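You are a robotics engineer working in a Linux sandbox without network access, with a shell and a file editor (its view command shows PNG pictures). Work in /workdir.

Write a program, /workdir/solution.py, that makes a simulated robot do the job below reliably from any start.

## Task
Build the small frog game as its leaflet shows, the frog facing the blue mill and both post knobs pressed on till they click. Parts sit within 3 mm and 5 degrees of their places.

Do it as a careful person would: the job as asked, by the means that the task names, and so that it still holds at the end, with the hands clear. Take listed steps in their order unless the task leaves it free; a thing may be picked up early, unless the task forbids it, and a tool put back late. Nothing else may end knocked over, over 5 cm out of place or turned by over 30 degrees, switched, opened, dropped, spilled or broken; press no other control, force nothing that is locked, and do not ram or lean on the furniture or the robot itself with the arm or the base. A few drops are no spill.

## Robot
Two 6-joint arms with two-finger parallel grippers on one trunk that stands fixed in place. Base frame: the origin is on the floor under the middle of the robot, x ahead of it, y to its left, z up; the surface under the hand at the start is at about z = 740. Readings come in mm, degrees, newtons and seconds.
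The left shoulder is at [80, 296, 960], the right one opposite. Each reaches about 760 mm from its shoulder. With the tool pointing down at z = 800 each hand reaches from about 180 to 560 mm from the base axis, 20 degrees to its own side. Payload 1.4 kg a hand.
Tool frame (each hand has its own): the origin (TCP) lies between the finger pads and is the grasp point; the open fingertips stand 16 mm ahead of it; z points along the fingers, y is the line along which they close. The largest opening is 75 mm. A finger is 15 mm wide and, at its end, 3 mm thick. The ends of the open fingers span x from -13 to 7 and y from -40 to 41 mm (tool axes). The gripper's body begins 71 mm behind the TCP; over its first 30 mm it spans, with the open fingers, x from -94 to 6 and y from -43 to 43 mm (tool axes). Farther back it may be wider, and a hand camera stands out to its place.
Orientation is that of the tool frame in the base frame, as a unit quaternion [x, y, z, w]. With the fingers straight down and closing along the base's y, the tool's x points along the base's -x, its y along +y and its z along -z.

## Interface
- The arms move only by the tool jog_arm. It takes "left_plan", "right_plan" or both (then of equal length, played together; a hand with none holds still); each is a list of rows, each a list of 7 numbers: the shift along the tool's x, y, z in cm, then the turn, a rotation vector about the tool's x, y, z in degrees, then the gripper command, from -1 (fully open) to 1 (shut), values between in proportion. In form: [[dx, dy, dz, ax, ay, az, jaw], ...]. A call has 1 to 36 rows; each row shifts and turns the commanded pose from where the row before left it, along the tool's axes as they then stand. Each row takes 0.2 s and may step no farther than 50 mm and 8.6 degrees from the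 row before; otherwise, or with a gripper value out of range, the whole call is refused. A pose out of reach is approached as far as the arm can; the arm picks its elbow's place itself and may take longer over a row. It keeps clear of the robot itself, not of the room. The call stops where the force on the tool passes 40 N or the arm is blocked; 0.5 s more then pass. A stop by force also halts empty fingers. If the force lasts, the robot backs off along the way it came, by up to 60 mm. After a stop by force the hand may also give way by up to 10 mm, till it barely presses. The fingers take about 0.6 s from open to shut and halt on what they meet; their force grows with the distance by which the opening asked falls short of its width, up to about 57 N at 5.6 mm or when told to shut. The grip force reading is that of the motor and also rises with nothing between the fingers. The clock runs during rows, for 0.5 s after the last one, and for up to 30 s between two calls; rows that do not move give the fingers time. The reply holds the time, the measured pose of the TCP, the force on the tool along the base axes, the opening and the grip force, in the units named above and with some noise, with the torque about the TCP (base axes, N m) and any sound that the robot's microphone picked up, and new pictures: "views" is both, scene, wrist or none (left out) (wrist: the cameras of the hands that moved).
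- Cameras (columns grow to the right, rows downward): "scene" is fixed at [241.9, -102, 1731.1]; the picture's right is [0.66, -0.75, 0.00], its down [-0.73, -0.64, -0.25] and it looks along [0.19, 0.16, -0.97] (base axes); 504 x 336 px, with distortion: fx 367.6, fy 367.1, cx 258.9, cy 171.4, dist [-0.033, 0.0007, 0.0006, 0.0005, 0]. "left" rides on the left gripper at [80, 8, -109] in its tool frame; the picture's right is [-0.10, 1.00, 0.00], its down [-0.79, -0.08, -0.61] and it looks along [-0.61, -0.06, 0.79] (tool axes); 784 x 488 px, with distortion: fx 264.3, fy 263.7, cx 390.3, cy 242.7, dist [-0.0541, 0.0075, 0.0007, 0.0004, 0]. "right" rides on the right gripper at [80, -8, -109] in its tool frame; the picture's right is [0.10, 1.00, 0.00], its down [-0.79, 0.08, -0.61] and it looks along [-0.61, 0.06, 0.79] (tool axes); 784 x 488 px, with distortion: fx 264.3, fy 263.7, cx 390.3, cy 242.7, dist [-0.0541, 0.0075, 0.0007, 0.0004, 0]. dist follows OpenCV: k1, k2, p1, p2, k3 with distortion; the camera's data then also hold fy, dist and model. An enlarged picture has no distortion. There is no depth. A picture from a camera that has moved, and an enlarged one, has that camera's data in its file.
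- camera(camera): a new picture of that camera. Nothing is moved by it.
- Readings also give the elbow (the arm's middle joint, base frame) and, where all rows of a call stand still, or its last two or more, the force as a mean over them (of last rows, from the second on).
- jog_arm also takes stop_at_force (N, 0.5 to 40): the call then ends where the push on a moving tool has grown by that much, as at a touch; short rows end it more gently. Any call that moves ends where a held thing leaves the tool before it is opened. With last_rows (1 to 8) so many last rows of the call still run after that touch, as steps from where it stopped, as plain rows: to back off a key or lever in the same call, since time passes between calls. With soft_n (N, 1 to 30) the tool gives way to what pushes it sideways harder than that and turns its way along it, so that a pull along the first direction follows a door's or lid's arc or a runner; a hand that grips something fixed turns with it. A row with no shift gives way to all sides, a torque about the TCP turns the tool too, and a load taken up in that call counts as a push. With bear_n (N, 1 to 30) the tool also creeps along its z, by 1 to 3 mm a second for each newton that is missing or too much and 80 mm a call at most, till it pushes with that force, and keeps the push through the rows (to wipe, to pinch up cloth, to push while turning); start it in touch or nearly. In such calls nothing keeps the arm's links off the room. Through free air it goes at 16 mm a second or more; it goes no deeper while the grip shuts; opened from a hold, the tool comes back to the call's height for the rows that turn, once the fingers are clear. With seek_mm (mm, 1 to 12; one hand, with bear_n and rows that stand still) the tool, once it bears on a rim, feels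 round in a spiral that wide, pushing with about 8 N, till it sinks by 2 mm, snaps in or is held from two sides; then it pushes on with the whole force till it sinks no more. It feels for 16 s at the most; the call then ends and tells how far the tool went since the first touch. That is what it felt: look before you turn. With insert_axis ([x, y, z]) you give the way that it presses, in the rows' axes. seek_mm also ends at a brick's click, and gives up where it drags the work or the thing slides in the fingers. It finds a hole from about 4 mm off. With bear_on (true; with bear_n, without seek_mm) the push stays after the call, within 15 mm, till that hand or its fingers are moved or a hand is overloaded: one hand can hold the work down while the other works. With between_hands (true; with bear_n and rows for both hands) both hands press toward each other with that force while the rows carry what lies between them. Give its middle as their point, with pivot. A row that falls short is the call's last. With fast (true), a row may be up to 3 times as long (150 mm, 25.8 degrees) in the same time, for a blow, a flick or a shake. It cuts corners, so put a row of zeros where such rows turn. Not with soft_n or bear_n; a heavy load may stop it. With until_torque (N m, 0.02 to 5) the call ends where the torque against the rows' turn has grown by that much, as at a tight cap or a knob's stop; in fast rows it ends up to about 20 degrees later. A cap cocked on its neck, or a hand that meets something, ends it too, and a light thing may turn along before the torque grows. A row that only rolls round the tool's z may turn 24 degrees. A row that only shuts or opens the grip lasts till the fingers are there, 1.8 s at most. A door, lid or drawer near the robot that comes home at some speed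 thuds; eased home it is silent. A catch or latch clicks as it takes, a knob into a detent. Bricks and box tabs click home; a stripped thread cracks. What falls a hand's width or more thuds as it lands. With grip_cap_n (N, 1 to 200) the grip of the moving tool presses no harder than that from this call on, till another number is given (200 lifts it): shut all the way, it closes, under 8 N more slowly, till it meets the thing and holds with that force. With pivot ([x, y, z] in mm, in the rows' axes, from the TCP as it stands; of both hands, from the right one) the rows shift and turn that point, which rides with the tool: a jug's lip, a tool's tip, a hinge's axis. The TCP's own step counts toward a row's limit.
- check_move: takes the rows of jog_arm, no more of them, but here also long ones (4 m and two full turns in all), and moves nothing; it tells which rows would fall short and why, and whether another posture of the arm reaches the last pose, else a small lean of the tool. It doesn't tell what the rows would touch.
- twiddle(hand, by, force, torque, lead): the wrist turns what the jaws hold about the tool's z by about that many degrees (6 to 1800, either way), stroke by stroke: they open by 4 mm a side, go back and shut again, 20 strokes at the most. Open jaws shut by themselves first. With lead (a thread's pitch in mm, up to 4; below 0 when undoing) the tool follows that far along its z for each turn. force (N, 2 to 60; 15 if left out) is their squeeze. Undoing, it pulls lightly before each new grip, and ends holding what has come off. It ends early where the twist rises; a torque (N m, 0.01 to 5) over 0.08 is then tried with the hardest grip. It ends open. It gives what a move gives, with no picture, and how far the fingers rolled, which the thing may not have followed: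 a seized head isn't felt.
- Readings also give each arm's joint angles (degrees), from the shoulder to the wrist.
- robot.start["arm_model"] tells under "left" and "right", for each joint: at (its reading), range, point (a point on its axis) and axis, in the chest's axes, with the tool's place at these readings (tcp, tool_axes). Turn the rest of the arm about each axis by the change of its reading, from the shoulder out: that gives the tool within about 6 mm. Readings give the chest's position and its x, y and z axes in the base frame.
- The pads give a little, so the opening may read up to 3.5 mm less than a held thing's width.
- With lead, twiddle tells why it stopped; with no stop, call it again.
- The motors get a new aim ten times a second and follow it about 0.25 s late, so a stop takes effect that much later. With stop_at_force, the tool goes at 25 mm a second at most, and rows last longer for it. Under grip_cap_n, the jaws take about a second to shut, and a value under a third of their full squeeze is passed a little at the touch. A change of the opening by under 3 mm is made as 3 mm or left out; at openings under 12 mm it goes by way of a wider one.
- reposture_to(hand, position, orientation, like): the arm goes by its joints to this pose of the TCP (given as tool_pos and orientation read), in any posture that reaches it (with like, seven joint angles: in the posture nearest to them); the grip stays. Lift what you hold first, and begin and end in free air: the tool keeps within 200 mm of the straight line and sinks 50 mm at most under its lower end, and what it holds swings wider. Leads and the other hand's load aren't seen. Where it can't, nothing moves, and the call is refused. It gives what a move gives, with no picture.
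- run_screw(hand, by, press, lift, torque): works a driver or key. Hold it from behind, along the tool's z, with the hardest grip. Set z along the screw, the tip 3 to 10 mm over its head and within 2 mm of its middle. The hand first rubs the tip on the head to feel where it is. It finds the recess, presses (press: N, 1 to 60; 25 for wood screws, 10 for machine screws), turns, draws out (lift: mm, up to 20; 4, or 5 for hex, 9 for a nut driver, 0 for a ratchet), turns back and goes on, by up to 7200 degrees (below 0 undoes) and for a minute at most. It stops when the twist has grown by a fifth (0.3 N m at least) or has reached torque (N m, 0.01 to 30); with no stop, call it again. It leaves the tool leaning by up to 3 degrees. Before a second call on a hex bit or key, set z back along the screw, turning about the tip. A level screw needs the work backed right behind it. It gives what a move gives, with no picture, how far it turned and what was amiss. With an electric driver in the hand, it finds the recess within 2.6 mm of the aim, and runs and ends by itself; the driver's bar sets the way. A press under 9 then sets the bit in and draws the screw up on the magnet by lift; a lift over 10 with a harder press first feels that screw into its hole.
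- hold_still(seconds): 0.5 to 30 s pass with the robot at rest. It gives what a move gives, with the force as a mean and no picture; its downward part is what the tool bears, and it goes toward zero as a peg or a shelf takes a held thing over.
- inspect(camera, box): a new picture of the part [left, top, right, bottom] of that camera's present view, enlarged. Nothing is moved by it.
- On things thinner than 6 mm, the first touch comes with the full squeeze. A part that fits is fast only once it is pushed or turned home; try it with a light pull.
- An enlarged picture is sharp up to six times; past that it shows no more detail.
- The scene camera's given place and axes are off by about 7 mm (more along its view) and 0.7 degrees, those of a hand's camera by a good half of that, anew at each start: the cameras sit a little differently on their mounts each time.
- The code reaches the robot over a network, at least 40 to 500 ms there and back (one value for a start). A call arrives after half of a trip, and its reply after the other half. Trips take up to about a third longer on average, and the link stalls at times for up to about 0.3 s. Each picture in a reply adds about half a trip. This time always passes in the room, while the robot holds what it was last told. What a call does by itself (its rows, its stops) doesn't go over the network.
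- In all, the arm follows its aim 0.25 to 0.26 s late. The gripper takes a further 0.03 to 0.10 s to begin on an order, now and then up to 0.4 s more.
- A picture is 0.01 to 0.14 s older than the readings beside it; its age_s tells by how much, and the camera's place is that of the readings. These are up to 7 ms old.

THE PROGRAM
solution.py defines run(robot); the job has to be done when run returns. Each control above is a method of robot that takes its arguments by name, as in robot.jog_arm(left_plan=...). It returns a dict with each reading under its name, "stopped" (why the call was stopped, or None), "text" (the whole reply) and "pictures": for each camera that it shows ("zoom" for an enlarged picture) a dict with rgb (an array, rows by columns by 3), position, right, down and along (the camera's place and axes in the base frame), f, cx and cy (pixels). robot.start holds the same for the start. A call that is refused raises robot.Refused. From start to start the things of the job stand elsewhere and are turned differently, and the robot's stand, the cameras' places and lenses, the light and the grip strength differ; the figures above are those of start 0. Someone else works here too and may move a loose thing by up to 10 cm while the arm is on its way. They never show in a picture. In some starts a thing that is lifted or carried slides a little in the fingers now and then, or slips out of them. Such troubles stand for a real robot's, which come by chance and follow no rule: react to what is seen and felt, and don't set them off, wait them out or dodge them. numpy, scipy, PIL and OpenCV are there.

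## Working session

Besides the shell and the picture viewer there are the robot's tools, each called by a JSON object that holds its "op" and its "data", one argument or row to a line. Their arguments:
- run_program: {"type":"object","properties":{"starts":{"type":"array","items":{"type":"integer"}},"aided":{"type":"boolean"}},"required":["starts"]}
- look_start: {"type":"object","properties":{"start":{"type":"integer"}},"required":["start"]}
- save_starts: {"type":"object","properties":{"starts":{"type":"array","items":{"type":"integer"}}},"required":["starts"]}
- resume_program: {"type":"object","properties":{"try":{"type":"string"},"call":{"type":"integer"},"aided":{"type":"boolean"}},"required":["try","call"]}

Start 0 reads:
clock: 0.0
left_tool_pos: [307.2, 247.8, 982.6]
left_orientation: [0.0, 1.0, 0.0, 0.0]
left_ft_force: [-0.9, -0.4, 0.3]
left_moment: [-0.02, 0.01, -0.02]
left_finger_gap: 75.1
left_finger_force: 0.1
left_joint angles: [10.2, 5.1, 0.0, 98.7, 76.2, 90.0, 10.2]
left_elbow: [102.9, 292.0, 1222.9]
right_tool_pos: [263.8, -70.0, 1007.1]
right_orientation: [0.0, 1.0, -0.003, 0.002]
right_ft_force: [-0.5, -0.4, 0.5]
right_moment: [0.01, 0.03, -0.01]
right_finger_gap: 75.1
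right_finger_force: 0.1
right_joint angles: [43.0, 15.0, 0.0, 81.3, 83.7, 90.3, 43.0]
right_elbow: [124.0, -240.1, 1215.2]
chest position: [-0.1, -0.2, 960.2]
chest axes: [[1.0, -0.0004, 0.0], [0.0004, 1.0, 0.0], [0.0, 0.0, 1.0]]
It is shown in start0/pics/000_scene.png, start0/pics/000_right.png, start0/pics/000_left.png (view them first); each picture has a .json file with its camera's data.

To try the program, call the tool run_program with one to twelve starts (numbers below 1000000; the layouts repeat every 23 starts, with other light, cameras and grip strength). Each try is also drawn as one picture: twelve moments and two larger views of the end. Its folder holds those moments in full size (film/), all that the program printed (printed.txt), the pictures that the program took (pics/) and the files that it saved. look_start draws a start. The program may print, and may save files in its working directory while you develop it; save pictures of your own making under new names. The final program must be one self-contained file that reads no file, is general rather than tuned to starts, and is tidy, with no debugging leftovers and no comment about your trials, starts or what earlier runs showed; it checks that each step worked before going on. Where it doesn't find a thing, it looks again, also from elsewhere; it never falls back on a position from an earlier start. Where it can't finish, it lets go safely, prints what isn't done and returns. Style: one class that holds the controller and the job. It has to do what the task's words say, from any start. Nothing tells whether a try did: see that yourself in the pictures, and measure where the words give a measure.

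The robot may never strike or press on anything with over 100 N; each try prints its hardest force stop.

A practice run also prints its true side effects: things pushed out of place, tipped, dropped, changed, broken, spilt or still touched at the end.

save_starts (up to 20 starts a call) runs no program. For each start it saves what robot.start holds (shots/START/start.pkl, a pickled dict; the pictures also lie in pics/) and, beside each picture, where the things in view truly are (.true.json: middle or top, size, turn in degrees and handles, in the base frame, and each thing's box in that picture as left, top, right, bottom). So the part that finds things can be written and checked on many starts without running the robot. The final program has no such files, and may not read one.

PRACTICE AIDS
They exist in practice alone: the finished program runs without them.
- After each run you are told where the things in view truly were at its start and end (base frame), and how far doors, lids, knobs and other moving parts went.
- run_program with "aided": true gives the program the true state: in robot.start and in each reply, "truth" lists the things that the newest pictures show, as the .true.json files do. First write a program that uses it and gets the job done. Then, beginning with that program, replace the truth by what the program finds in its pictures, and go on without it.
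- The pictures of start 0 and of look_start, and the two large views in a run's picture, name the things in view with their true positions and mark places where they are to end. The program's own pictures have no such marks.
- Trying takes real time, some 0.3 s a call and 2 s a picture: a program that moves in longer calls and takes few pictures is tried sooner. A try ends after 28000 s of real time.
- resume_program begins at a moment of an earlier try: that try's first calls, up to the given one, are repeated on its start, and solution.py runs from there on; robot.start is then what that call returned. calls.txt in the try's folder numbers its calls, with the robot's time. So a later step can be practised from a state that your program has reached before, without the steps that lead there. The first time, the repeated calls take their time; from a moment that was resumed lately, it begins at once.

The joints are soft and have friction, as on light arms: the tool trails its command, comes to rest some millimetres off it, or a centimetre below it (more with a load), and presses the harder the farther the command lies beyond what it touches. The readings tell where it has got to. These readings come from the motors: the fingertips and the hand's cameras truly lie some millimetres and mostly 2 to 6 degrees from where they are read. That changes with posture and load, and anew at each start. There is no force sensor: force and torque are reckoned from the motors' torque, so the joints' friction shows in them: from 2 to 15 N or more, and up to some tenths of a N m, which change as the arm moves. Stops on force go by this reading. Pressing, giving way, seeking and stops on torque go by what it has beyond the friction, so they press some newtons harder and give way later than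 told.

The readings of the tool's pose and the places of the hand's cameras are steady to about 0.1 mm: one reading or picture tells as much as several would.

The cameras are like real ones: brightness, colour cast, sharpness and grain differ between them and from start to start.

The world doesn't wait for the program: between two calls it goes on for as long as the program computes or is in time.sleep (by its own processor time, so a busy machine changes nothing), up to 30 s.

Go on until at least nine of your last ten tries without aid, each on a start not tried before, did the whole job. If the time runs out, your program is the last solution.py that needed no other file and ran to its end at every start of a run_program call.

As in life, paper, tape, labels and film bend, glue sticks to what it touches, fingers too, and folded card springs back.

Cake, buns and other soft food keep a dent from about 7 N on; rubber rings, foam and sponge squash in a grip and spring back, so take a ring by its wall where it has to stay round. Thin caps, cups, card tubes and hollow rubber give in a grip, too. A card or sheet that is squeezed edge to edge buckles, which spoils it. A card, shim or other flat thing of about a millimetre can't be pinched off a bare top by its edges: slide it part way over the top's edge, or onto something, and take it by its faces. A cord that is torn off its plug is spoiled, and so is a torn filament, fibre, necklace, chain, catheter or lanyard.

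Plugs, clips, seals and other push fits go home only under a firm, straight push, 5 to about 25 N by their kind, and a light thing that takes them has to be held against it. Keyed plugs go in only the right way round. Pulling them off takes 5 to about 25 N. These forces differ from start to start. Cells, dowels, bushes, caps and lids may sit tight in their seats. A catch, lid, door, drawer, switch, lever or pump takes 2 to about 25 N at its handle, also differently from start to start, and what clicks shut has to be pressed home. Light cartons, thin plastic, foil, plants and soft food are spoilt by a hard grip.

```bash
cd /workdir; ls -laR . | head -50; cat start0/pics/*.json; nproc; python3 -c "import cv2, scipy, numpy; print(cv2.__version__, scipy.__version__, numpy.__version__)"
```

```text
.:
total 16
drwxr-xr-x  4 agent agent 4096 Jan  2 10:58 .
drwxr-xr-x 22 root  root  4096 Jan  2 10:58 ..
drwxr-xr-x  2 agent agent 4096 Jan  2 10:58 pics
drwxr-xr-x  3 agent agent 4096 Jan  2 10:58 start0

./pics:
total 8
drwxr-xr-x 2 agent agent 4096 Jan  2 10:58 .
drwxr-xr-x 4 agent agent 4096 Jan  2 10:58 ..

./start0:
total 12
drwxr-xr-x 3 agent agent 4096 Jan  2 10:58 .
drwxr-xr-x 4 agent agent 4096 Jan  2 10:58 ..
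drwxr-xr-x 2 agent agent 4096 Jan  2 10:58 pics

./start0/pics:
total 1444
drwxr-xr-x 2 agent agent   4096 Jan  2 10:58 .
drwxr-xr-x 3 agent agent   4096 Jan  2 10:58 ..
-rw-r--r-- 1 agent agent    274 Jan  1  1970 000_left.json
-rw-r--r-- 1 agent agent 596578 Jan  1  1970 000_left.png
-rw-r--r-- 1 agent agent    275 Jan  1  1970 000_right.json
-rw-r--r-- 1 agent agent 575324 Jan  1  1970 000_right.png
-rw-r--r-- 1 agent agent    273 Jan  1  1970 000_scene.json
-rw-r--r-- 1 agent agent 282307 Jan  1  1970 000_scene.png
{"position": [228.3, 256.0, 1093.0], "right": [0.0962, 0.9954, 0.0015], "down": [0.7878, -0.0771, 0.611], "along": [0.6084, -0.0575, -0.7916], "f": 264.3, "cx": 390.3, "cy": 242.7, "fy": 263.7, "dist": [-0.0541, 0.0075, 0.0007, 0.0004, 0], "model": "radial", "age_s": 0.025}{"position": [182.3, -78.1, 1116.5], "right": [-0.0986, 0.9951, -0.0036], "down": [0.7862, 0.0801, 0.6129], "along": [0.6101, 0.0577, -0.7902], "f": 264.3, "cx": 390.3, "cy": 242.7, "fy": 263.7, "dist": [-0.0541, 0.0075, 0.0007, 0.0004, 0], "model": "radial", "age_s": 0.033}{"position": [241.9, -102.0, 1731.1], "right": [0.6608, -0.7506, 0.0], "down": [-0.7271, -0.6401, -0.248], "along": [0.1861, 0.1639, -0.9688], "f": 367.6, "cx": 258.9, "cy": 171.4, "fy": 367.1, "dist": [-0.033, 0.0007, 0.0006, 0.0005, 0], "model": "radial", "age_s": 0.027}2
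4.12.0 1.16.1 2.3.5
```

View /workdir/start0/pics/000_scene.png

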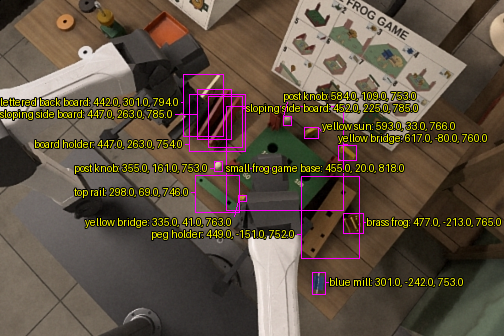

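View /workdir/start0/pics/000_right.png

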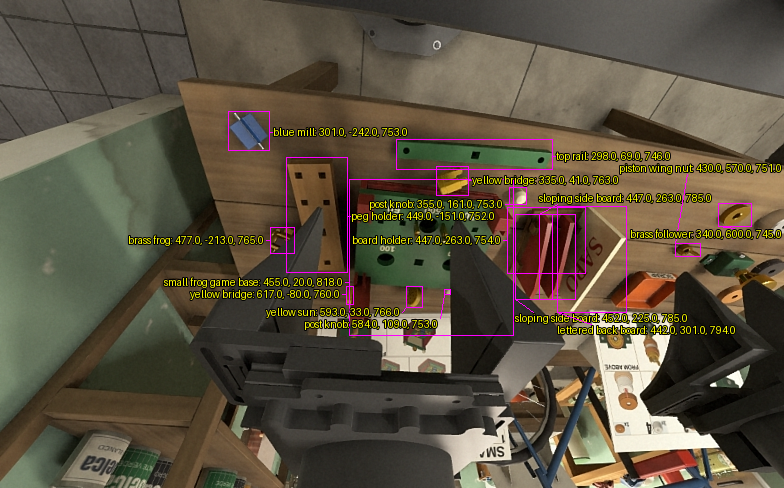

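View /workdir/start0/pics/000_left.png

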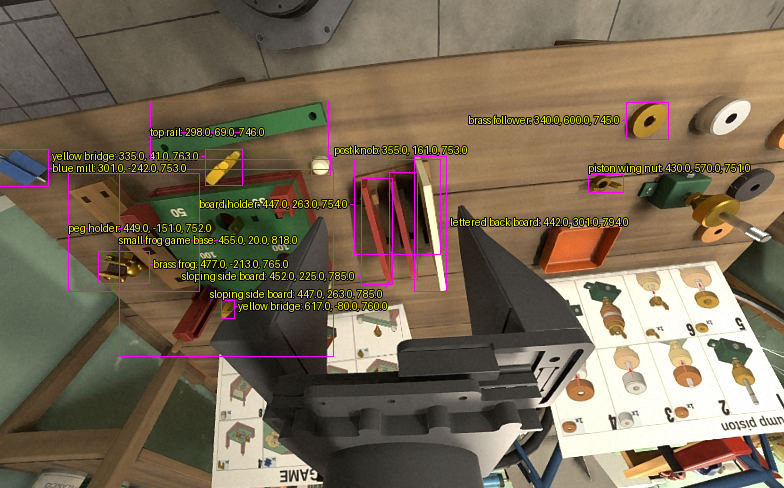

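{"op": "save_starts", "data": {
  "starts": [0,1,2,3,4,5,6,7,8,9,10,11,12,13,14,15,16,17,18,19]
}}

```text
shots/0: start.pkl, pics/000_scene.true.json, pics/000_right.true.json, pics/000_left.true.json
shots/1: start.pkl, pics/000_scene.true.json, pics/000_right.true.json, pics/000_left.true.json
shots/2: start.pkl, pics/000_scene.true.json, pics/000_right.true.json, pics/000_left.true.json
shots/3: start.pkl, pics/000_scene.true.json, pics/000_right.true.json, pics/000_left.true.json
shots/4: start.pkl, pics/000_scene.true.json, pics/000_right.true.json, pics/000_left.true.json
shots/5: start.pkl, pics/000_scene.true.json, pics/000_right.true.json, pics/000_left.true.json
shots/6: start.pkl, pics/000_scene.true.json, pics/000_right.true.json, pics/000_left.true.json
shots/7: start.pkl, pics/000_scene.true.json, pics/000_right.true.json, pics/000_left.true.json
shots/8: start.pkl, pics/000_scene.true.json, pics/000_right.true.json, pics/000_left.true.json
shots/9: start.pkl, pics/000_scene.true.json, pics/000_right.true.json, pics/000_left.true.json
shots/10: start.pkl, pics/000_scene.true.json, pics/000_right.true.json, pics/000_left.true.json
shots/11: start.pkl, pics/000_scene.true.json, pics/000_right.true.json, pics/000_left.true.json
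shots/12: start.pkl, pics/000_scene.true.json, pics/000_right.true.json, pics/000_left.true.json
shots/13: start.pkl, pics/000_scene.true.json, pics/000_right.true.json, pics/000_left.true.json
shots/14: start.pkl, pics/000_scene.true.json, pics/000_right.true.json, pics/000_left.true.json
shots/15: start.pkl, pics/000_scene.true.json, pics/000_right.true.json, pics/000_left.true.json
shots/16: start.pkl, pics/000_scene.true.json, pics/000_right.true.json, pics/000_left.true.json
shots/17: start.pkl, pics/000_scene.true.json, pics/000_right.true.json, pics/000_left.true.json
shots/18: start.pkl, pics/000_scene.true.json, pics/000_right.true.json, pics/000_left.true.json
shots/19: start.pkl, pics/000_scene.true.json, pics/000_right.true.json, pics/000_left.true.json
```

{"op": "look_start", "data": {
  "start": 1
}}

```text
clock: 0.0
left_tool_pos: [302.6, 389.3, 980.3]
left_orientation: [-0.002, 1.0, 0.004, -0.005]
left_ft_force: [1.0, -0.8, -0.9]
left_moment: [0.02, 0.0, 0.01]
left_finger_gap: 75.0
left_finger_force: 0.0
left_joint angles: [-17.0, 6.4, 0.0, 97.8, 76.1, 90.6, -16.7]
left_elbow: [107.1, 314.1, 1222.0]
right_tool_pos: [273.8, -285.2, 983.0]
right_orientation: [-0.001, 1.0, 0.004, 0.006]
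right_ft_force: [0.0, -0.3, 0.7]
right_moment: [0.01, -0.01, -0.02]
right_finger_gap: 75.0
right_finger_force: 0.1
right_joint angles: [3.0, -3.7, 0.0, 107.4, 75.6, 89.5, 2.9]
right_elbow: [63.2, -299.9, 1223.0]
chest position: [-0.1, 0.1, 960.1]
chest axes: [[1.0, 0.0, 0.0], [0.0, 1.0, 0.0], [0.0, 0.0, 1.0]]
pictures: runs/002_start1/pics/000_scene.png, runs/002_start1/pics/000_right.png, runs/002_start1/pics/000_left.png
```

```bash
cd /workdir; ls shots/0 shots/0/pics; cat shots/0/pics/000_scene.true.json; echo; python3 -c "
import pickle
d=pickle.load(open('shots/0/start.pkl','rb'))
for k,v in d.items():
    if k=='pictures':
        for c,p in v.items(): print(c,{a:(b if a!='rgb' else b.shape) for a,b in p.items()})
    else: print(k,repr(v))
"
```

```text
shots/0:
pics
start.pkl

shots/0/pics:
000_left.json
000_left.png
000_left.true.json
000_right.json
000_right.png
000_right.true.json
000_scene.json
000_scene.png
000_scene.true.json
{"time_s": 0.0, "things": [{"name": "small frog game base", "centre": [455.0, 20.0, 818.0], "size": [220.0, 190.0, 157.0], "yaw": -90.0, "tilt": 0, "foot_top_z": [740.0, 897.0], "box": [226, 106, 343, 210]}, {"name": "brass frog", "centre": [477.0, -213.0, 765.0], "size": [51.0, 56.0, 48.0], "yaw": -116.0, "tilt": 37, "foot_top_z": [729.0, 801.0], "box": [343, 213, 363, 233]}, {"name": "blue mill", "centre": [301.0, -242.0, 753.0], "size": [54.0, 25.0, 25.0], "yaw": -146.0, "tilt": 0, "foot_top_z": [740.0, 765.0], "box": [312, 272, 325, 294]}, {"name": "yellow bridge", "centre": [335.0, 41.0, 763.0], "size": [46.0, 12.0, 40.0], "yaw": 122.0, "tilt": 90, "foot_top_z": [740.0, 786.0], "box": [238, 195, 246, 201]}, {"name": "sloping side board", "centre": [452.0, 225.0, 785.0], "size": [144.0, 8.0, 70.0], "yaw": 7.0, "tilt": 0, "foot_top_z":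 [750.0, 820.0], "box": [208, 96, 242, 147]}, {"name": "yellow bridge", "centre": [617.0, -80.0, 760.0], "size": [46.0, 12.0, 40.0], "yaw": 89.0, "tilt": 0, "foot_top_z": [740.0, 780.0], "box": [338, 145, 356, 160]}, {"name": "sloping side board", "centre": [447.0, 263.0, 785.0], "size": [144.0, 8.0, 70.0], "yaw": 7.0, "tilt": 0, "foot_top_z": [750.0, 820.0], "box": [197, 89, 231, 139]}, {"name": "lettered back board", "centre": [442.0, 301.0, 794.0], "size": [174.0, 8.0, 89.0], "yaw": 7.0, "tilt": 0, "foot_top_z": [750.0, 839.0], "box": [183, 74, 223, 136]}, {"name": "top rail", "centre": [298.0, 69.0, 746.0], "size": [224.0, 24.0, 13.0], "yaw": -87.0, "tilt": 0, "foot_top_z": [740.0, 753.0], "box": [195, 175, 239, 212]}, {"name": "yellow sun", "centre": [593.0, 33.0, 766.0], "size": [40.0, 12.0, 53.0], "yaw": -24.0, "tilt": 0, "foot_top_z": [740.0, 793.0], "box": [304, 127, 318, 138]}, {"name": "post knob", "centre": [584.0, 109.0, 753.0], "size": [23.0, 23.0, 26.0], "yaw": 119.0, "tilt": 0, "foot_top_z": [740.0, 766.0], "box": [283, 116, 291, 125]}, {"name": "post knob", "centre": [355.0, 161.0, 753.0], "size": [23.0, 23.0, 26.0], "yaw": 141.0, "tilt": 0, "foot_top_z": [740.0, 766.0], "box": [214, 161, 222, 171]}, {"name": "board holder", "centre": [447.0, 263.0, 754.0], "size": [150.0, 104.0, 28.0], "yaw": 7.0, "tilt": 0, "foot_top_z": [740.0, 768.0], "box": [189, 94, 245, 151]}, {"name": "peg holder", "centre": [449.0, -151.0, 752.0], "size": [60.0, 230.0, 24.0], "yaw": -83.0, "tilt": 0, "foot_top_z": [740.0, 764.0], "box": [301, 176, 359, 258]}, {"name": "piston wing nut", "centre": [430.0, 570.0, 751.0], "size": [48.0, 24.0, 23.0], "yaw": -90.0, "tilt": 0, "foot_top_z": [740.0, 763.0]}, {"name": "brass follower", "centre": [340.0, 600.0, 745.0], "size": [42.0, 40.0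, 10.0], "yaw": -90.0, "tilt": 0, "foot_top_z": [740.0, 750.0]}]}
stopped None
text 'clock: 0.0\nleft_tool_pos: [307.2, 247.8, 982.6]\nleft_orientation: [0.0, 1.0, 0.0, 0.0]\nleft_ft_force: [-0.9, -0.4, 0.3]\nleft_moment: [-0.02, 0.01, -0.02]\nleft_finger_gap: 75.1\nleft_finger_force: 0.1\nleft_joint angles: [10.2, 5.1, 0.0, 98.7, 76.2, 90.0, 10.2]\nleft_elbow: [102.9, 292.0, 1222.9]\nright_tool_pos: [263.8, -70.0, 1007.1]\nright_orientation: [0.0, 1.0, -0.003, 0.002]\nright_ft_force: [-0.5, -0.4, 0.5]\nright_moment: [0.01, 0.03, -0.01]\nright_finger_gap: 75.1\nright_finger_force: 0.1\nright_joint angles: [43.0, 15.0, 0.0, 81.3, 83.7, 90.3, 43.0]\nright_elbow: [124.0, -240.1, 1215.2]\nchest position: [-0.1, -0.2, 960.2]\nchest axes: [[1.0, -0.0004, 0.0], [0.0004, 1.0, 0.0], [0.0, 0.0, 1.0]]'
clock 0.0
left_tool_pos [307.2, 247.8, 982.6]
left_orientation [0.0, 1.0, 0.0, 0.0]
left_ft_force [-0.9, -0.4, 0.3]
left_moment [-0.02, 0.01, -0.02]
left_finger_gap 75.1
left_finger_force 0.1
left_joint angles [10.2, 5.1, 0.0, 98.7, 76.2, 90.0, 10.2]
left_elbow [102.9, 292.0, 1222.9]
right_tool_pos [263.8, -70.0, 1007.1]
right_orientation [0.0, 1.0, -0.003, 0.002]
right_ft_force [-0.5, -0.4, 0.5]
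right_moment [0.01, 0.03, -0.01]
right_finger_gap 75.1
right_finger_force 0.1
right_joint angles [43.0, 15.0, 0.0, 81.3, 83.7, 90.3, 43.0]
right_elbow [124.0, -240.1, 1215.2]
chest position [-0.1, -0.2, 960.2]
chest axes [[1.0, -0.0004, 0.0], [0.0004, 1.0, 0.0], [0.0, 0.0, 1.0]]
scene {'position': array([ 241.9, -102. , 1731.1]), 'right': array([ 0.6608, -0.7506,  0.    ]), 'down': array([-0.7271, -0.6401, -0.248 ]), 'along': array([ 0.1861,  0.1639, -0.9688]), 'f': 367.6, 'cx': 258.9, 'cy': 171.4, 'fy': 367.1, 'dist': array([-0.033 ,  0.0007,  0.0006,  0.0005,  0.    ]), 'model': 'radial', 'age_s': 0.027, 'rgb': (336, 504, 3)}
right {'position': array([ 182.3,  -78.1, 1116.5]), 'right': array([-0.0986,  0.9951, -0.0036]), 'down': array([0.7862, 0.0801, 0.6129]), 'along': array([ 0.6101,  0.0577, -0.7902]), 'f': 264.3, 'cx': 390.3, 'cy': 242.7, 'fy': 263.7, 'dist': array([-0.0541,  0.0075,  0.0007,  0.0004,  0.    ]), 'model': 'radial', 'age_s': 0.033, 'rgb': (488, 784, 3)}
left {'position': array([ 228.3,  256. , 1093. ]), 'right': array([0.0962, 0.9954, 0.0015]), 'down': array([ 0.7878, -0.0771,  0.611 ]), 'along': array([ 0.6084, -0.0575, -0.7916]), 'f': 264.3, 'cx': 390.3, 'cy': 242.7, 'fy': 263.7, 'dist': array([-0.0541,  0.0075,  0.0007,  0.0004,  0.    ]), 'model': 'radial', 'age_s': 0.025, 'rgb': (488, 784, 3)}
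arm_model {'left': {'at': [10.16, 5.11, 0.0, 98.66, 76.2, 90.04, 10.23], 'range': [[-148.0, 173.0], [-88.0, 118.0], [0.0, 0.0], [2.0, 175.0], [-88.0, 88.0], [2.0, 178.0], [-118.0, 118.0]], 'point': [[60.0, 300.0, -40.9], [79.7, 296.4, 0.0], [79.7, 296.4, 0.0], [102.8, 292.3, 262.9], [351.1, 247.8, 262.9], [390.0, 240.8, 188.9], [351.2, 247.8, 153.6]], 'axis': [[0.0, 0.0, -1.0], [0.1765, 0.9843, 0.0], [0.0, 0.0, 0.0], [0.1765, 0.9843, 0.0], [0.1765, 0.9843, 0.0], [0.9843, -0.1765, 0.0003], [-0.0004, -0.0006, 1.0]], 'slides': [False, False, False, False, False, False, False], 'tcp': [307.2, 247.8, 22.6], 'tool_axes': [[-1.0, -0.0011, -0.0004], [-0.0011, 1.0, 0.0006], [0.0004, 0.0006, -1.0]]}, 'right': {'at': [43.02, 15.01, 0.0, 81.35, 83.69, 90.31, 42.96], 'range': [[-148.0, 173.0], [-88.0, 118.0], [0.0, 0.0], [2.0, 175.0], [-88.0, 88.0], [2.0, 178.0], [-118.0, 118.0]], 'point': [[60.0, -300.0, -40.9], [74.6, -286.3, 0.0], [74.6, -286.3, 0.0], [124.6, -239.7, 255.0], [307.5, -69.0, 287.5], [336.3, -42.2, 213.5], [307.6, -69.3, 178.2]], 'axis': [[0.0, 0.0, 1.0], [-0.6822, 0.7312, 0.0], [0.0, 0.0, 0.0], [-0.6822, 0.7312, 0.0], [-0.6822, 0.7312, 0.0], [-0.7312, -0.6822, 0.0009], [0.0031, -0.0046, -1.0]], 'slides': [False, False, False, False, False, False, False], 'tcp': [264.0, -69.9, 47.1], 'tool_axes': [[-1.0, -0.0009, -0.0031], [-0.0009, 1.0, -0.0046], [0.0031, -0.0046, -1.0]]}}
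```

View /workdir/runs/002_start1/pics/000_scene.png

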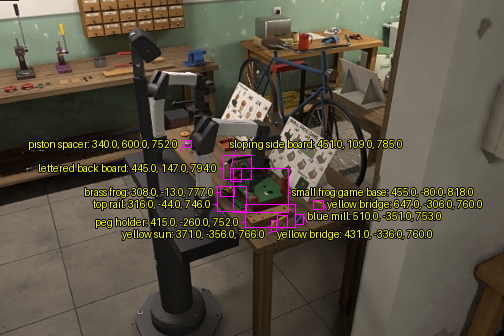

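View /workdir/runs/002_start1/pics/000_right.png

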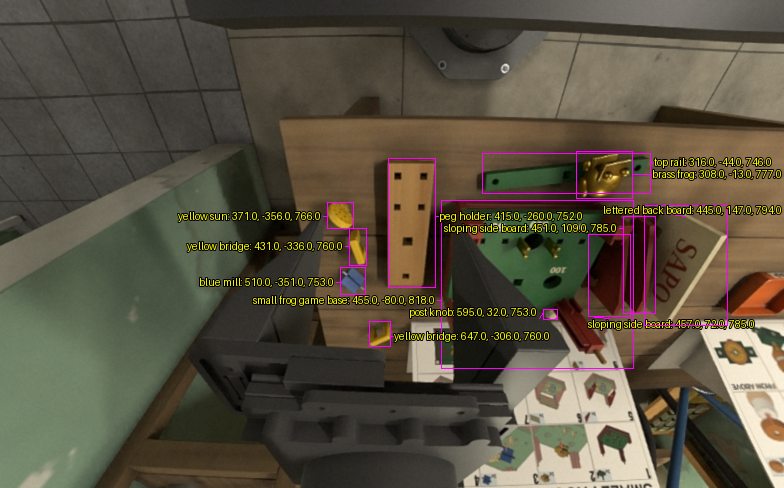

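{"op": "save_starts", "data": {
  "starts": [20,21,22,23,24,25,26,27,28,29,30,31,32,33,34,35,36,37,38,39]
}}

```text
shots/20: start.pkl, pics/000_scene.true.json, pics/000_right.true.json, pics/000_left.true.json
shots/21: start.pkl, pics/000_scene.true.json, pics/000_right.true.json, pics/000_left.true.json
shots/22: start.pkl, pics/000_scene.true.json, pics/000_right.true.json, pics/000_left.true.json
shots/23: start.pkl, pics/000_scene.true.json, pics/000_right.true.json, pics/000_left.true.json
shots/24: start.pkl, pics/000_scene.true.json, pics/000_right.true.json, pics/000_left.true.json
shots/25: start.pkl, pics/000_scene.true.json, pics/000_right.true.json, pics/000_left.true.json
shots/26: start.pkl, pics/000_scene.true.json, pics/000_right.true.json, pics/000_left.true.json
shots/27: start.pkl, pics/000_scene.true.json, pics/000_right.true.json, pics/000_left.true.json
shots/28: start.pkl, pics/000_scene.true.json, pics/000_right.true.json, pics/000_left.true.json
shots/29: start.pkl, pics/000_scene.true.json, pics/000_right.true.json, pics/000_left.true.json
shots/30: start.pkl, pics/000_scene.true.json, pics/000_right.true.json, pics/000_left.true.json
shots/31: start.pkl, pics/000_scene.true.json, pics/000_right.true.json, pics/000_left.true.json
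shots/32: start.pkl, pics/000_scene.true.json, pics/000_right.true.json, pics/000_left.true.json
shots/33: start.pkl, pics/000_scene.true.json, pics/000_right.true.json, pics/000_left.true.json
shots/34: start.pkl, pics/000_scene.true.json, pics/000_right.true.json, pics/000_left.true.json
shots/35: start.pkl, pics/000_scene.true.json, pics/000_right.true.json, pics/000_left.true.json
shots/36: start.pkl, pics/000_scene.true.json, pics/000_right.true.json, pics/000_left.true.json
shots/37: start.pkl, pics/000_scene.true.json, pics/000_right.true.json, pics/000_left.true.json
shots/38: start.pkl, pics/000_scene.true.json, pics/000_right.true.json, pics/000_left.true.json
shots/39: start.pkl, pics/000_scene.true.json, pics/000_right.true.json, pics/000_left.true.json
```

```bash
cd /workdir; cat > tab.py <<'E'
import json,glob,pickle,sys
def truth(s):
    out=[]
    for c in ['scene','right','left']:
        for t in json.load(open(f'shots/{s}/pics/000_{c}.true.json'))['things']:
            if not any(o['name']==t['name'] and o['centre']==t['centre'] for o in out): out.append(t)
    return out
if __name__=='__main__':
  for s in range(int(sys.argv[1]),int(sys.argv[2])):
    d=pickle.load(open(f'shots/{s}/start.pkl','rb'))
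    print('==',s,'cam',d['pictures']['scene']['position'],d['pictures']['scene']['f'],d['left_tool_pos'],d['right_tool_pos'], d['arm_model']['left']['point'][0])
    for t in sorted(truth(s),key=lambda t:t['name']):
        if 'piston' in t['name'] or 'follower' in t['name']: continue
        print('  ',t['name'][:16].ljust(16),[int(x) for x in t['centre']],[int(x) for x in t['size']],int(t['yaw']),t['tilt'],t['foot_top_z'], {k:v for k,v in t.items() if k not in('name','centre','size','yaw','tilt','foot_top_z','box')} or '')
E
python3 tab.py 0 12
```

```text
== 0 cam [ 241.9 -102.  1731.1] 367.6 [307.2, 247.8, 982.6] [263.8, -70.0, 1007.1] [60.0, 300.0, -40.9]
   blue mill        [301, -242, 753] [54, 25, 25] -146 0 [740.0, 765.0] 
   board holder     [447, 263, 754] [150, 104, 28] 7 0 [740.0, 768.0] 
   brass frog       [477, -213, 765] [51, 56, 48] -116 37 [729.0, 801.0] 
   lettered back bo [442, 301, 794] [174, 8, 89] 7 0 [750.0, 839.0] 
   peg holder       [449, -151, 752] [60, 230, 24] -83 0 [740.0, 764.0] 
   post knob        [584, 109, 753] [23, 23, 26] 119 0 [740.0, 766.0] 
   post knob        [355, 161, 753] [23, 23, 26] 141 0 [740.0, 766.0] 
   sloping side boa [452, 225, 785] [144, 8, 70] 7 0 [750.0, 820.0] 
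   sloping side boa [447, 263, 785] [144, 8, 70] 7 0 [750.0, 820.0] 
   small frog game  [455, 20, 818] [220, 190, 157] -90 0 [740.0, 897.0] 
   top rail         [298, 69, 746] [224, 24, 13] -87 0 [740.0, 753.0] 
   yellow bridge    [335, 41, 763] [46, 12, 40] 122 90 [740.0, 786.0] 
   yellow bridge    [617, -80, 760] [46, 12, 40] 89 0 [740.0, 780.0] 
   yellow sun       [593, 33, 766] [40, 12, 53] -24 0 [740.0, 793.0] 
== 1 cam [ -449.  -1681.7  1966.7] 440.1 [302.6, 389.3, 980.3] [273.8, -285.2, 983.0] [60.0, 300.0, -40.9]
   blue mill        [510, -351, 753] [54, 25, 25] 38 0 [740.0, 765.0] 
   brass frog       [308, -13, 777] [51, 56, 48] -76 0 [753.0, 801.0] 
   lettered back bo [445, 147, 794] [174, 8, 89] 9 0 [750.0, 839.0] 
   peg holder       [415, -260, 752] [60, 230, 24] -90 0 [740.0, 764.0] 
   post knob        [504, 253, 753] [23, 23, 26] 42 0 [740.0, 766.0] 
   post knob        [595, 32, 753] [23, 23, 26] 137 0 [740.0, 766.0] 
   sloping side boa [457, 72, 785] [144, 8, 70] 9 0 [750.0, 820.0] 
   sloping side boa [451, 109, 785] [144, 8, 70] 9 0 [750.0, 820.0] 
   small frog game  [455, -80, 818] [220, 190, 157] -90 0 [740.0, 897.0] 
   top rail         [316, -44, 746] [224, 24, 13] -83 0 [740.0, 753.0] 
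   yellow bridge    [431, -336, 760] [46, 12, 40] -166 0 [740.0, 780.0] 
   yellow bridge    [647, -306, 760] [46, 12, 40] 126 0 [740.0, 780.0] 
   yellow sun       [371, -356, 766] [40, 12, 53] -135 0 [740.0, 793.0] 
== 2 cam [ 138.7  766.6 1352. ] 428.0 [254.6, 99.7, 1011.9] [313.3, -116.1, 983.2] [60.0, 300.0, -40.9]
   blue mill        [531, -267, 753] [54, 25, 25] -105 0 [740.0, 765.0] 
   board holder     [418, 240, 754] [150, 104, 28] -5 0 [740.0, 768.0] 
   brass frog       [382, -233, 759] [51, 56, 48] 20 36 [724.0, 795.0] 
   frog game leafle [710, -3, 873] [420, 193, 265] -93 0 [740.0, 1005.0] 
   lettered back bo [421, 278, 794] [174, 8, 89] -5 0 [750.0, 839.0] 
   peg holder       [365, -160, 752] [60, 230, 24] -90 0 [740.0, 764.0] 
   post knob        [468, 330, 753] [23, 23, 26] 112 0 [740.0, 766.0] 
   post knob        [232, 175, 753] [23, 23, 26] -18 0 [740.0, 766.0] 
   sloping side boa [415, 202, 785] [144, 8, 70] -5 0 [750.0, 820.0] 
   sloping side boa [418, 240, 785] [144, 8, 70] -5 0 [750.0, 820.0] 
   small frog game  [399, 40, 818] [220, 190, 157] -90 0 [740.0, 897.0] 
   top rail         [260, 16, 746] [224, 24, 13] -91 0 [740.0, 753.0] 
   yellow bridge    [217, -116, 760] [46, 12, 40] -101 0 [740.0, 780.0] 
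   yellow bridge    [461, -224, 760] [46, 12, 40] 45 0 [740.0, 780.0] 
   yellow sun       [453, -105, 757] [40, 12, 53] -83 60 [726.0, 787.0] 
== 3 cam [ 178.9  198.9 1843.1] 434.5 [278.5, 442.7, 983.4] [291.3, -162.9, 983.7] [60.0, 300.0, -40.9]
   blue mill        [392, -312, 753] [54, 25, 25] -128 0 [740.0, 765.0] 
   brass frog       [473, -264, 762] [51, 56, 48] -93 37 [726.0, 798.0] 
   lettered back bo [425, 252, 794] [174, 8, 89] 14 0 [750.0, 839.0] 
   peg holder       [429, -210, 752] [60, 230, 24] -89 0 [740.0, 764.0] 
   post knob        [297, 131, 753] [23, 23, 26] -172 0 [740.0, 766.0] 
   post knob        [578, 172, 753] [23, 23, 26] -64 0 [740.0, 766.0] 
   sloping side boa [444, 178, 785] [144, 8, 70] 14 0 [750.0, 820.0] 
   sloping side boa [435, 215, 785] [144, 8, 70] 14 0 [750.0, 820.0] 
   small frog game  [476, -19, 818] [220, 190, 157] 88 0 [740.0, 897.0] 
   top rail         [283, -11, 746] [224, 24, 13] -88 0 [740.0, 753.0] 
   yellow bridge    [273, -290, 760] [46, 12, 40] -71 0 [740.0, 780.0] 
   yellow bridge    [586, -271, 760] [46, 12, 40] 97 0 [740.0, 780.0] 
   yellow sun       [335, -96, 766] [40, 12, 53] -57 0 [740.0, 793.0] 
== 4 cam [ 135.7 -227.4 2049.9] 440.1 [260.2, 81.3, 983.3] [298.3, -147.4, 983.4] [60.0, 300.0, -40.9]
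   blue mill        [568, -291, 753] [54, 25, 25] -64 0 [740.0, 765.0] 
   board holder     [442, 195, 754] [150, 104, 28] -5 0 [740.0, 768.0] 
   brass frog       [272, -111, 777] [51, 56, 48] -72 0 [753.0, 801.0] 
   lettered back bo [445, 233, 794] [174, 8, 89] -5 0 [750.0, 839.0] 
   peg holder       [415, -210, 752] [60, 230, 24] -90 0 [740.0, 764.0] 
   post knob        [319, 308, 753] [23, 23, 26] -100 0 [740.0, 766.0] 
   post knob        [620, 202, 753] [23, 23, 26] 24 0 [740.0, 766.0] 
   sloping side boa [438, 158, 785] [144, 8, 70] -5 0 [750.0, 820.0] 
   sloping side boa [442, 195, 785] [144, 8, 70] -5 0 [750.0, 820.0] 
   small frog game  [470, -27, 818] [220, 190, 157] -95 0 [740.0, 897.0] 
   top rail         [283, -42, 746] [224, 24, 13] -88 0 [740.0, 753.0] 
   yellow bridge    [607, -198, 760] [46, 12, 40] 123 0 [740.0, 780.0] 
   yellow bridge    [451, -289, 760] [46, 12, 40] -16 0 [740.0, 780.0] 
   yellow sun       [427, -250, 766] [40, 12, 53] -179 0 [740.0, 793.0] 
== 5 cam [ 122.9  174.9 1843. ] 343.6 [303.2, 389.9, 980.9] [298.8, -258.6, 1013.8] [60.0, 300.0, -40.9]
   blue mill        [542, -355, 753] [54, 25, 25] 99 0 [740.0, 765.0] 
   brass frog       [451, -329, 764] [51, 56, 48] -26 0 [740.0, 788.0] 
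   lettered back bo [438, 174, 794] [174, 8, 89] -1 0 [750.0, 839.0] 
   peg holder       [415, -260, 752] [60, 230, 24] -90 0 [740.0, 764.0] 
   post knob        [569, 282, 753] [23, 23, 26] -131 0 [740.0, 766.0] 
   post knob        [316, 94, 753] [23, 23, 26] 101 0 [740.0, 766.0] 
   sloping side boa [437, 98, 785] [144, 8, 70] -1 0 [750.0, 820.0] 
   sloping side boa [437, 136, 785] [144, 8, 70] -1 0 [750.0, 820.0] 
   small frog game  [467, -92, 818] [220, 190, 157] -96 0 [740.0, 897.0] 
   top rail         [298, -87, 746] [224, 24, 13] -95 0 [740.0, 753.0] 
   yellow bridge    [294, -351, 760] [46, 12, 40] 12 0 [740.0, 780.0] 
   yellow bridge    [353, -337, 760] [46, 12, 40] 123 0 [740.0, 780.0] 
   yellow sun       [274, -268, 766] [40, 12, 53] -114 0 [740.0, 793.0] 
== 6 cam [  40.9 -245.1 2092.1] 440.1 [307.2, 246.8, 982.7] [265.4, -64.2, 983.3] [60.0, 300.0, -40.9]
   blue mill        [389, -223, 753] [54, 25, 25] 103 0 [740.0, 765.0] 
   board holder     [541, 307, 754] [150, 104, 28] -25 0 [740.0, 768.0] 
   brass frog       [310, -201, 764] [51, 56, 48] 63 0 [740.0, 788.0] 
   lettered back bo [557, 341, 794] [174, 8, 89] -25 0 [750.0, 839.0] 
   peg holder       [415, -110, 752] [60, 230, 24] -90 0 [740.0, 764.0] 
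   post knob        [289, 306, 753] [23, 23, 26] 91 0 [740.0, 766.0] 
   post knob        [342, 290, 753] [23, 23, 26] 65 0 [740.0, 766.0] 
   sloping side boa [526, 272, 785] [144, 8, 70] -25 0 [750.0, 820.0] 
   sloping side boa [541, 307, 785] [144, 8, 70] -25 0 [750.0, 820.0] 
   small frog game  [446, 58, 818] [220, 190, 157] -94 0 [740.0, 897.0] 
   top rail         [312, 70, 746] [224, 24, 13] -90 0 [740.0, 753.0] 
   yellow bridge    [275, -47, 760] [46, 12, 40] -55 0 [740.0, 780.0] 
   yellow bridge    [456, -166, 760] [46, 12, 40] 30 0 [740.0, 780.0] 
   yellow sun       [603, 81, 766] [40, 12, 53] -132 0 [740.0, 793.0] 
== 7 cam [ -18.4  184.1 1759.6] 440.1 [248.2, 479.9, 980.8] [311.9, -120.2, 983.3] [60.0, 300.0, -40.9]
   blue mill        [503, -264, 753] [54, 25, 25] 60 0 [740.0, 765.0] 
   brass frog       [393, -160, 776] [51, 56, 48] -88 0 [752.0, 800.0] 
   lettered back bo [436, 267, 794] [174, 8, 89] -13 0 [750.0, 839.0] 
   peg holder       [394, -160, 752] [60, 230, 24] -88 0 [740.0, 764.0] 
   post knob        [232, 256, 753] [23, 23, 26] -155 0 [740.0, 766.0] 
   post knob        [309, 284, 753] [23, 23, 26] 32 0 [740.0, 766.0] 
   sloping side boa [420, 193, 785] [144, 8, 70] -13 0 [750.0, 820.0] 
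   sloping side boa [428, 230, 785] [144, 8, 70] -13 0 [750.0, 820.0] 
   small frog game  [403, 26, 818] [220, 190, 157] -94 0 [740.0, 897.0] 
   top rail         [253, 75, 746] [224, 24, 13] -90 0 [740.0, 753.0] 
   yellow bridge    [254, 24, 773] [46, 12, 40] 67 0 [753.0, 793.0] 
   yellow bridge    [228, -122, 760] [46, 12, 40] -122 0 [740.0, 780.0] 
   yellow sun       [499, -130, 776] [40, 12, 53] 167 0 [750.0, 803.0] 
== 8 cam [ 138.4  239.2 2022. ] 440.1 [268.4, 52.9, 983.9] [345.4, -253.9, 983.1] [60.0, 300.0, -40.9]
   blue mill        [658, -234, 753] [54, 25, 25] 152 0 [740.0, 765.0] 
   board holder     [519, 162, 754] [150, 104, 28] 6 0 [740.0, 768.0] 
   brass frog       [640, -317, 764] [51, 56, 48] -178 0 [740.0, 788.0] 
   lettered back bo [515, 200, 794] [174, 8, 89] 6 0 [750.0, 839.0] 
   peg holder       [399, -264, 752] [60, 230, 24] -91 0 [740.0, 764.0] 
   post knob        [384, 246, 753] [23, 23, 26] 125 0 [740.0, 766.0] 
   post knob        [384, 79, 753] [23, 23, 26] 62 0 [740.0, 766.0] 
   sloping side boa [523, 125, 785] [144, 8, 70] 6 0 [750.0, 820.0] 
   sloping side boa [519, 162, 785] [144, 8, 70] 6 0 [750.0, 820.0] 
   small frog game  [467, -70, 818] [220, 190, 157] -95 0 [740.0, 897.0] 
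   top rail         [323, -38, 746] [224, 24, 13] 96 0 [740.0, 753.0] 
   yellow bridge    [464, -333, 760] [46, 12, 40] 1 0 [740.0, 780.0] 
   yellow bridge    [599, -251, 760] [46, 12, 40] -112 0 [740.0, 780.0] 
   yellow sun       [482, -209, 757] [40, 12, 53] -89 60 [726.0, 787.0] 
== 9 cam [  42.5   41.3 2116.2] 440.1 [304.6, 249.1, 982.8] [268.6, -38.9, 983.5] [60.0, 300.0, -40.9]
   blue mill        [577, -192, 753] [54, 25, 25] 161 0 [740.0, 765.0] 
   board holder     [395, 274, 754] [150, 104, 28] -24 0 [740.0, 768.0] 
   brass frog       [547, 83, 764] [51, 56, 48] 86 0 [740.0, 788.0] 
   lettered back bo [410, 309, 794] [174, 8, 89] -24 0 [750.0, 839.0] 
   peg holder       [365, -110, 752] [60, 230, 24] -90 0 [740.0, 764.0] 
   post knob        [247, 278, 753] [23, 23, 26] 173 0 [740.0, 766.0] 
   post knob        [214, 84, 753] [23, 23, 26] 168 0 [740.0, 766.0] 
   sloping side boa [379, 240, 785] [144, 8, 70] -24 0 [750.0, 820.0] 
   sloping side boa [395, 274, 785] [144, 8, 70] -24 0 [750.0, 820.0] 
   small frog game  [405, 70, 818] [220, 190, 157] -90 0 [740.0, 897.0] 
   top rail         [265, 65, 746] [224, 24, 13] -89 0 [740.0, 753.0] 
   yellow bridge    [285, 115, 760] [46, 12, 40] -92 0 [740.0, 780.0] 
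   yellow bridge    [225, 185, 760] [46, 12, 40] -59 0 [740.0, 780.0] 
   yellow sun       [229, -48, 766] [40, 12, 53] 60 0 [740.0, 793.0] 
== 10 cam [ 152.6  -16.5 1749.7] 438.0 [271.1, -18.0, 986.2] [302.4, -320.3, 1019.4] [60.0, 300.0, -40.9]
   blue mill        [607, -268, 753] [54, 25, 25] -114 0 [740.0, 765.0] 
   board holder     [483, 80, 754] [150, 104, 28] -16 0 [740.0, 768.0] 
   brass frog       [280, -380, 764] [51, 56, 48] 0 0 [740.0, 788.0] 
   lettered back bo [493, 117, 794] [174, 8, 89] -16 0 [750.0, 839.0] 
   peg holder       [432, -303, 752] [60, 230, 24] -91 0 [740.0, 764.0] 
   post knob        [342, 60, 753] [23, 23, 26] 132 0 [740.0, 766.0] 
   post knob        [378, 205, 753] [23, 23, 26] -3 0 [740.0, 766.0] 
   sloping side boa [472, 44, 785] [144, 8, 70] -16 0 [750.0, 820.0] 
   sloping side boa [483, 80, 785] [144, 8, 70] -16 0 [750.0, 820.0] 
   small frog game  [451, -151, 818] [220, 190, 157] 180 0 [740.0, 897.0] 
   top rail         [303, -130, 746] [224, 24, 13] -92 0 [740.0, 753.0] 
   yellow bridge    [550, -356, 760] [46, 12, 40] -119 0 [740.0, 780.0] 
   yellow bridge    [266, -296, 760] [46, 12, 40] -74 0 [740.0, 780.0] 
   yellow sun       [390, -406, 766] [40, 12, 53] -134 0 [740.0, 793.0] 
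== 11 cam [ 328.   -52.7 1790.8] 440.1 [312.2, 114.7, 983.8] [309.0, -123.3, 983.4] [60.0, 300.0, -40.9]
   blue mill        [646, -91, 753] [54, 25, 25] -65 0 [740.0, 765.0] 
   board holder     [553, 235, 754] [150, 104, 28] -2 0 [740.0, 768.0] 
   brass frog       [504, -232, 764] [51, 56, 48] 14 0 [740.0, 788.0] 
   lettered back bo [554, 273, 794] [174, 8, 89] -2 0 [750.0, 839.0] 
   peg holder       [465, -160, 752] [60, 230, 24] -90 0 [740.0, 764.0] 
   post knob        [324, -23, 753] [23, 23, 26] 60 0 [740.0, 766.0] 
   post knob        [467, 341, 753] [23, 23, 26] 172 0 [740.0, 766.0] 
   sloping side boa [552, 197, 785] [144, 8, 70] -2 0 [750.0, 820.0] 
   sloping side boa [553, 235, 785] [144, 8, 70] -2 0 [750.0, 820.0] 
   small frog game  [505, 20, 818] [220, 190, 157] -90 0 [740.0, 897.0] 
   top rail         [371, 20, 746] [224, 24, 13] -92 0 [740.0, 753.0] 
   yellow bridge    [432, -254, 760] [46, 12, 40] -83 0 [740.0, 780.0] 
   yellow bridge    [316, -121, 760] [46, 12, 40] 106 0 [740.0, 780.0] 
   yellow sun       [588, -135, 752] [40, 12, 53] 7 92 [738.0, 766.0] 
```

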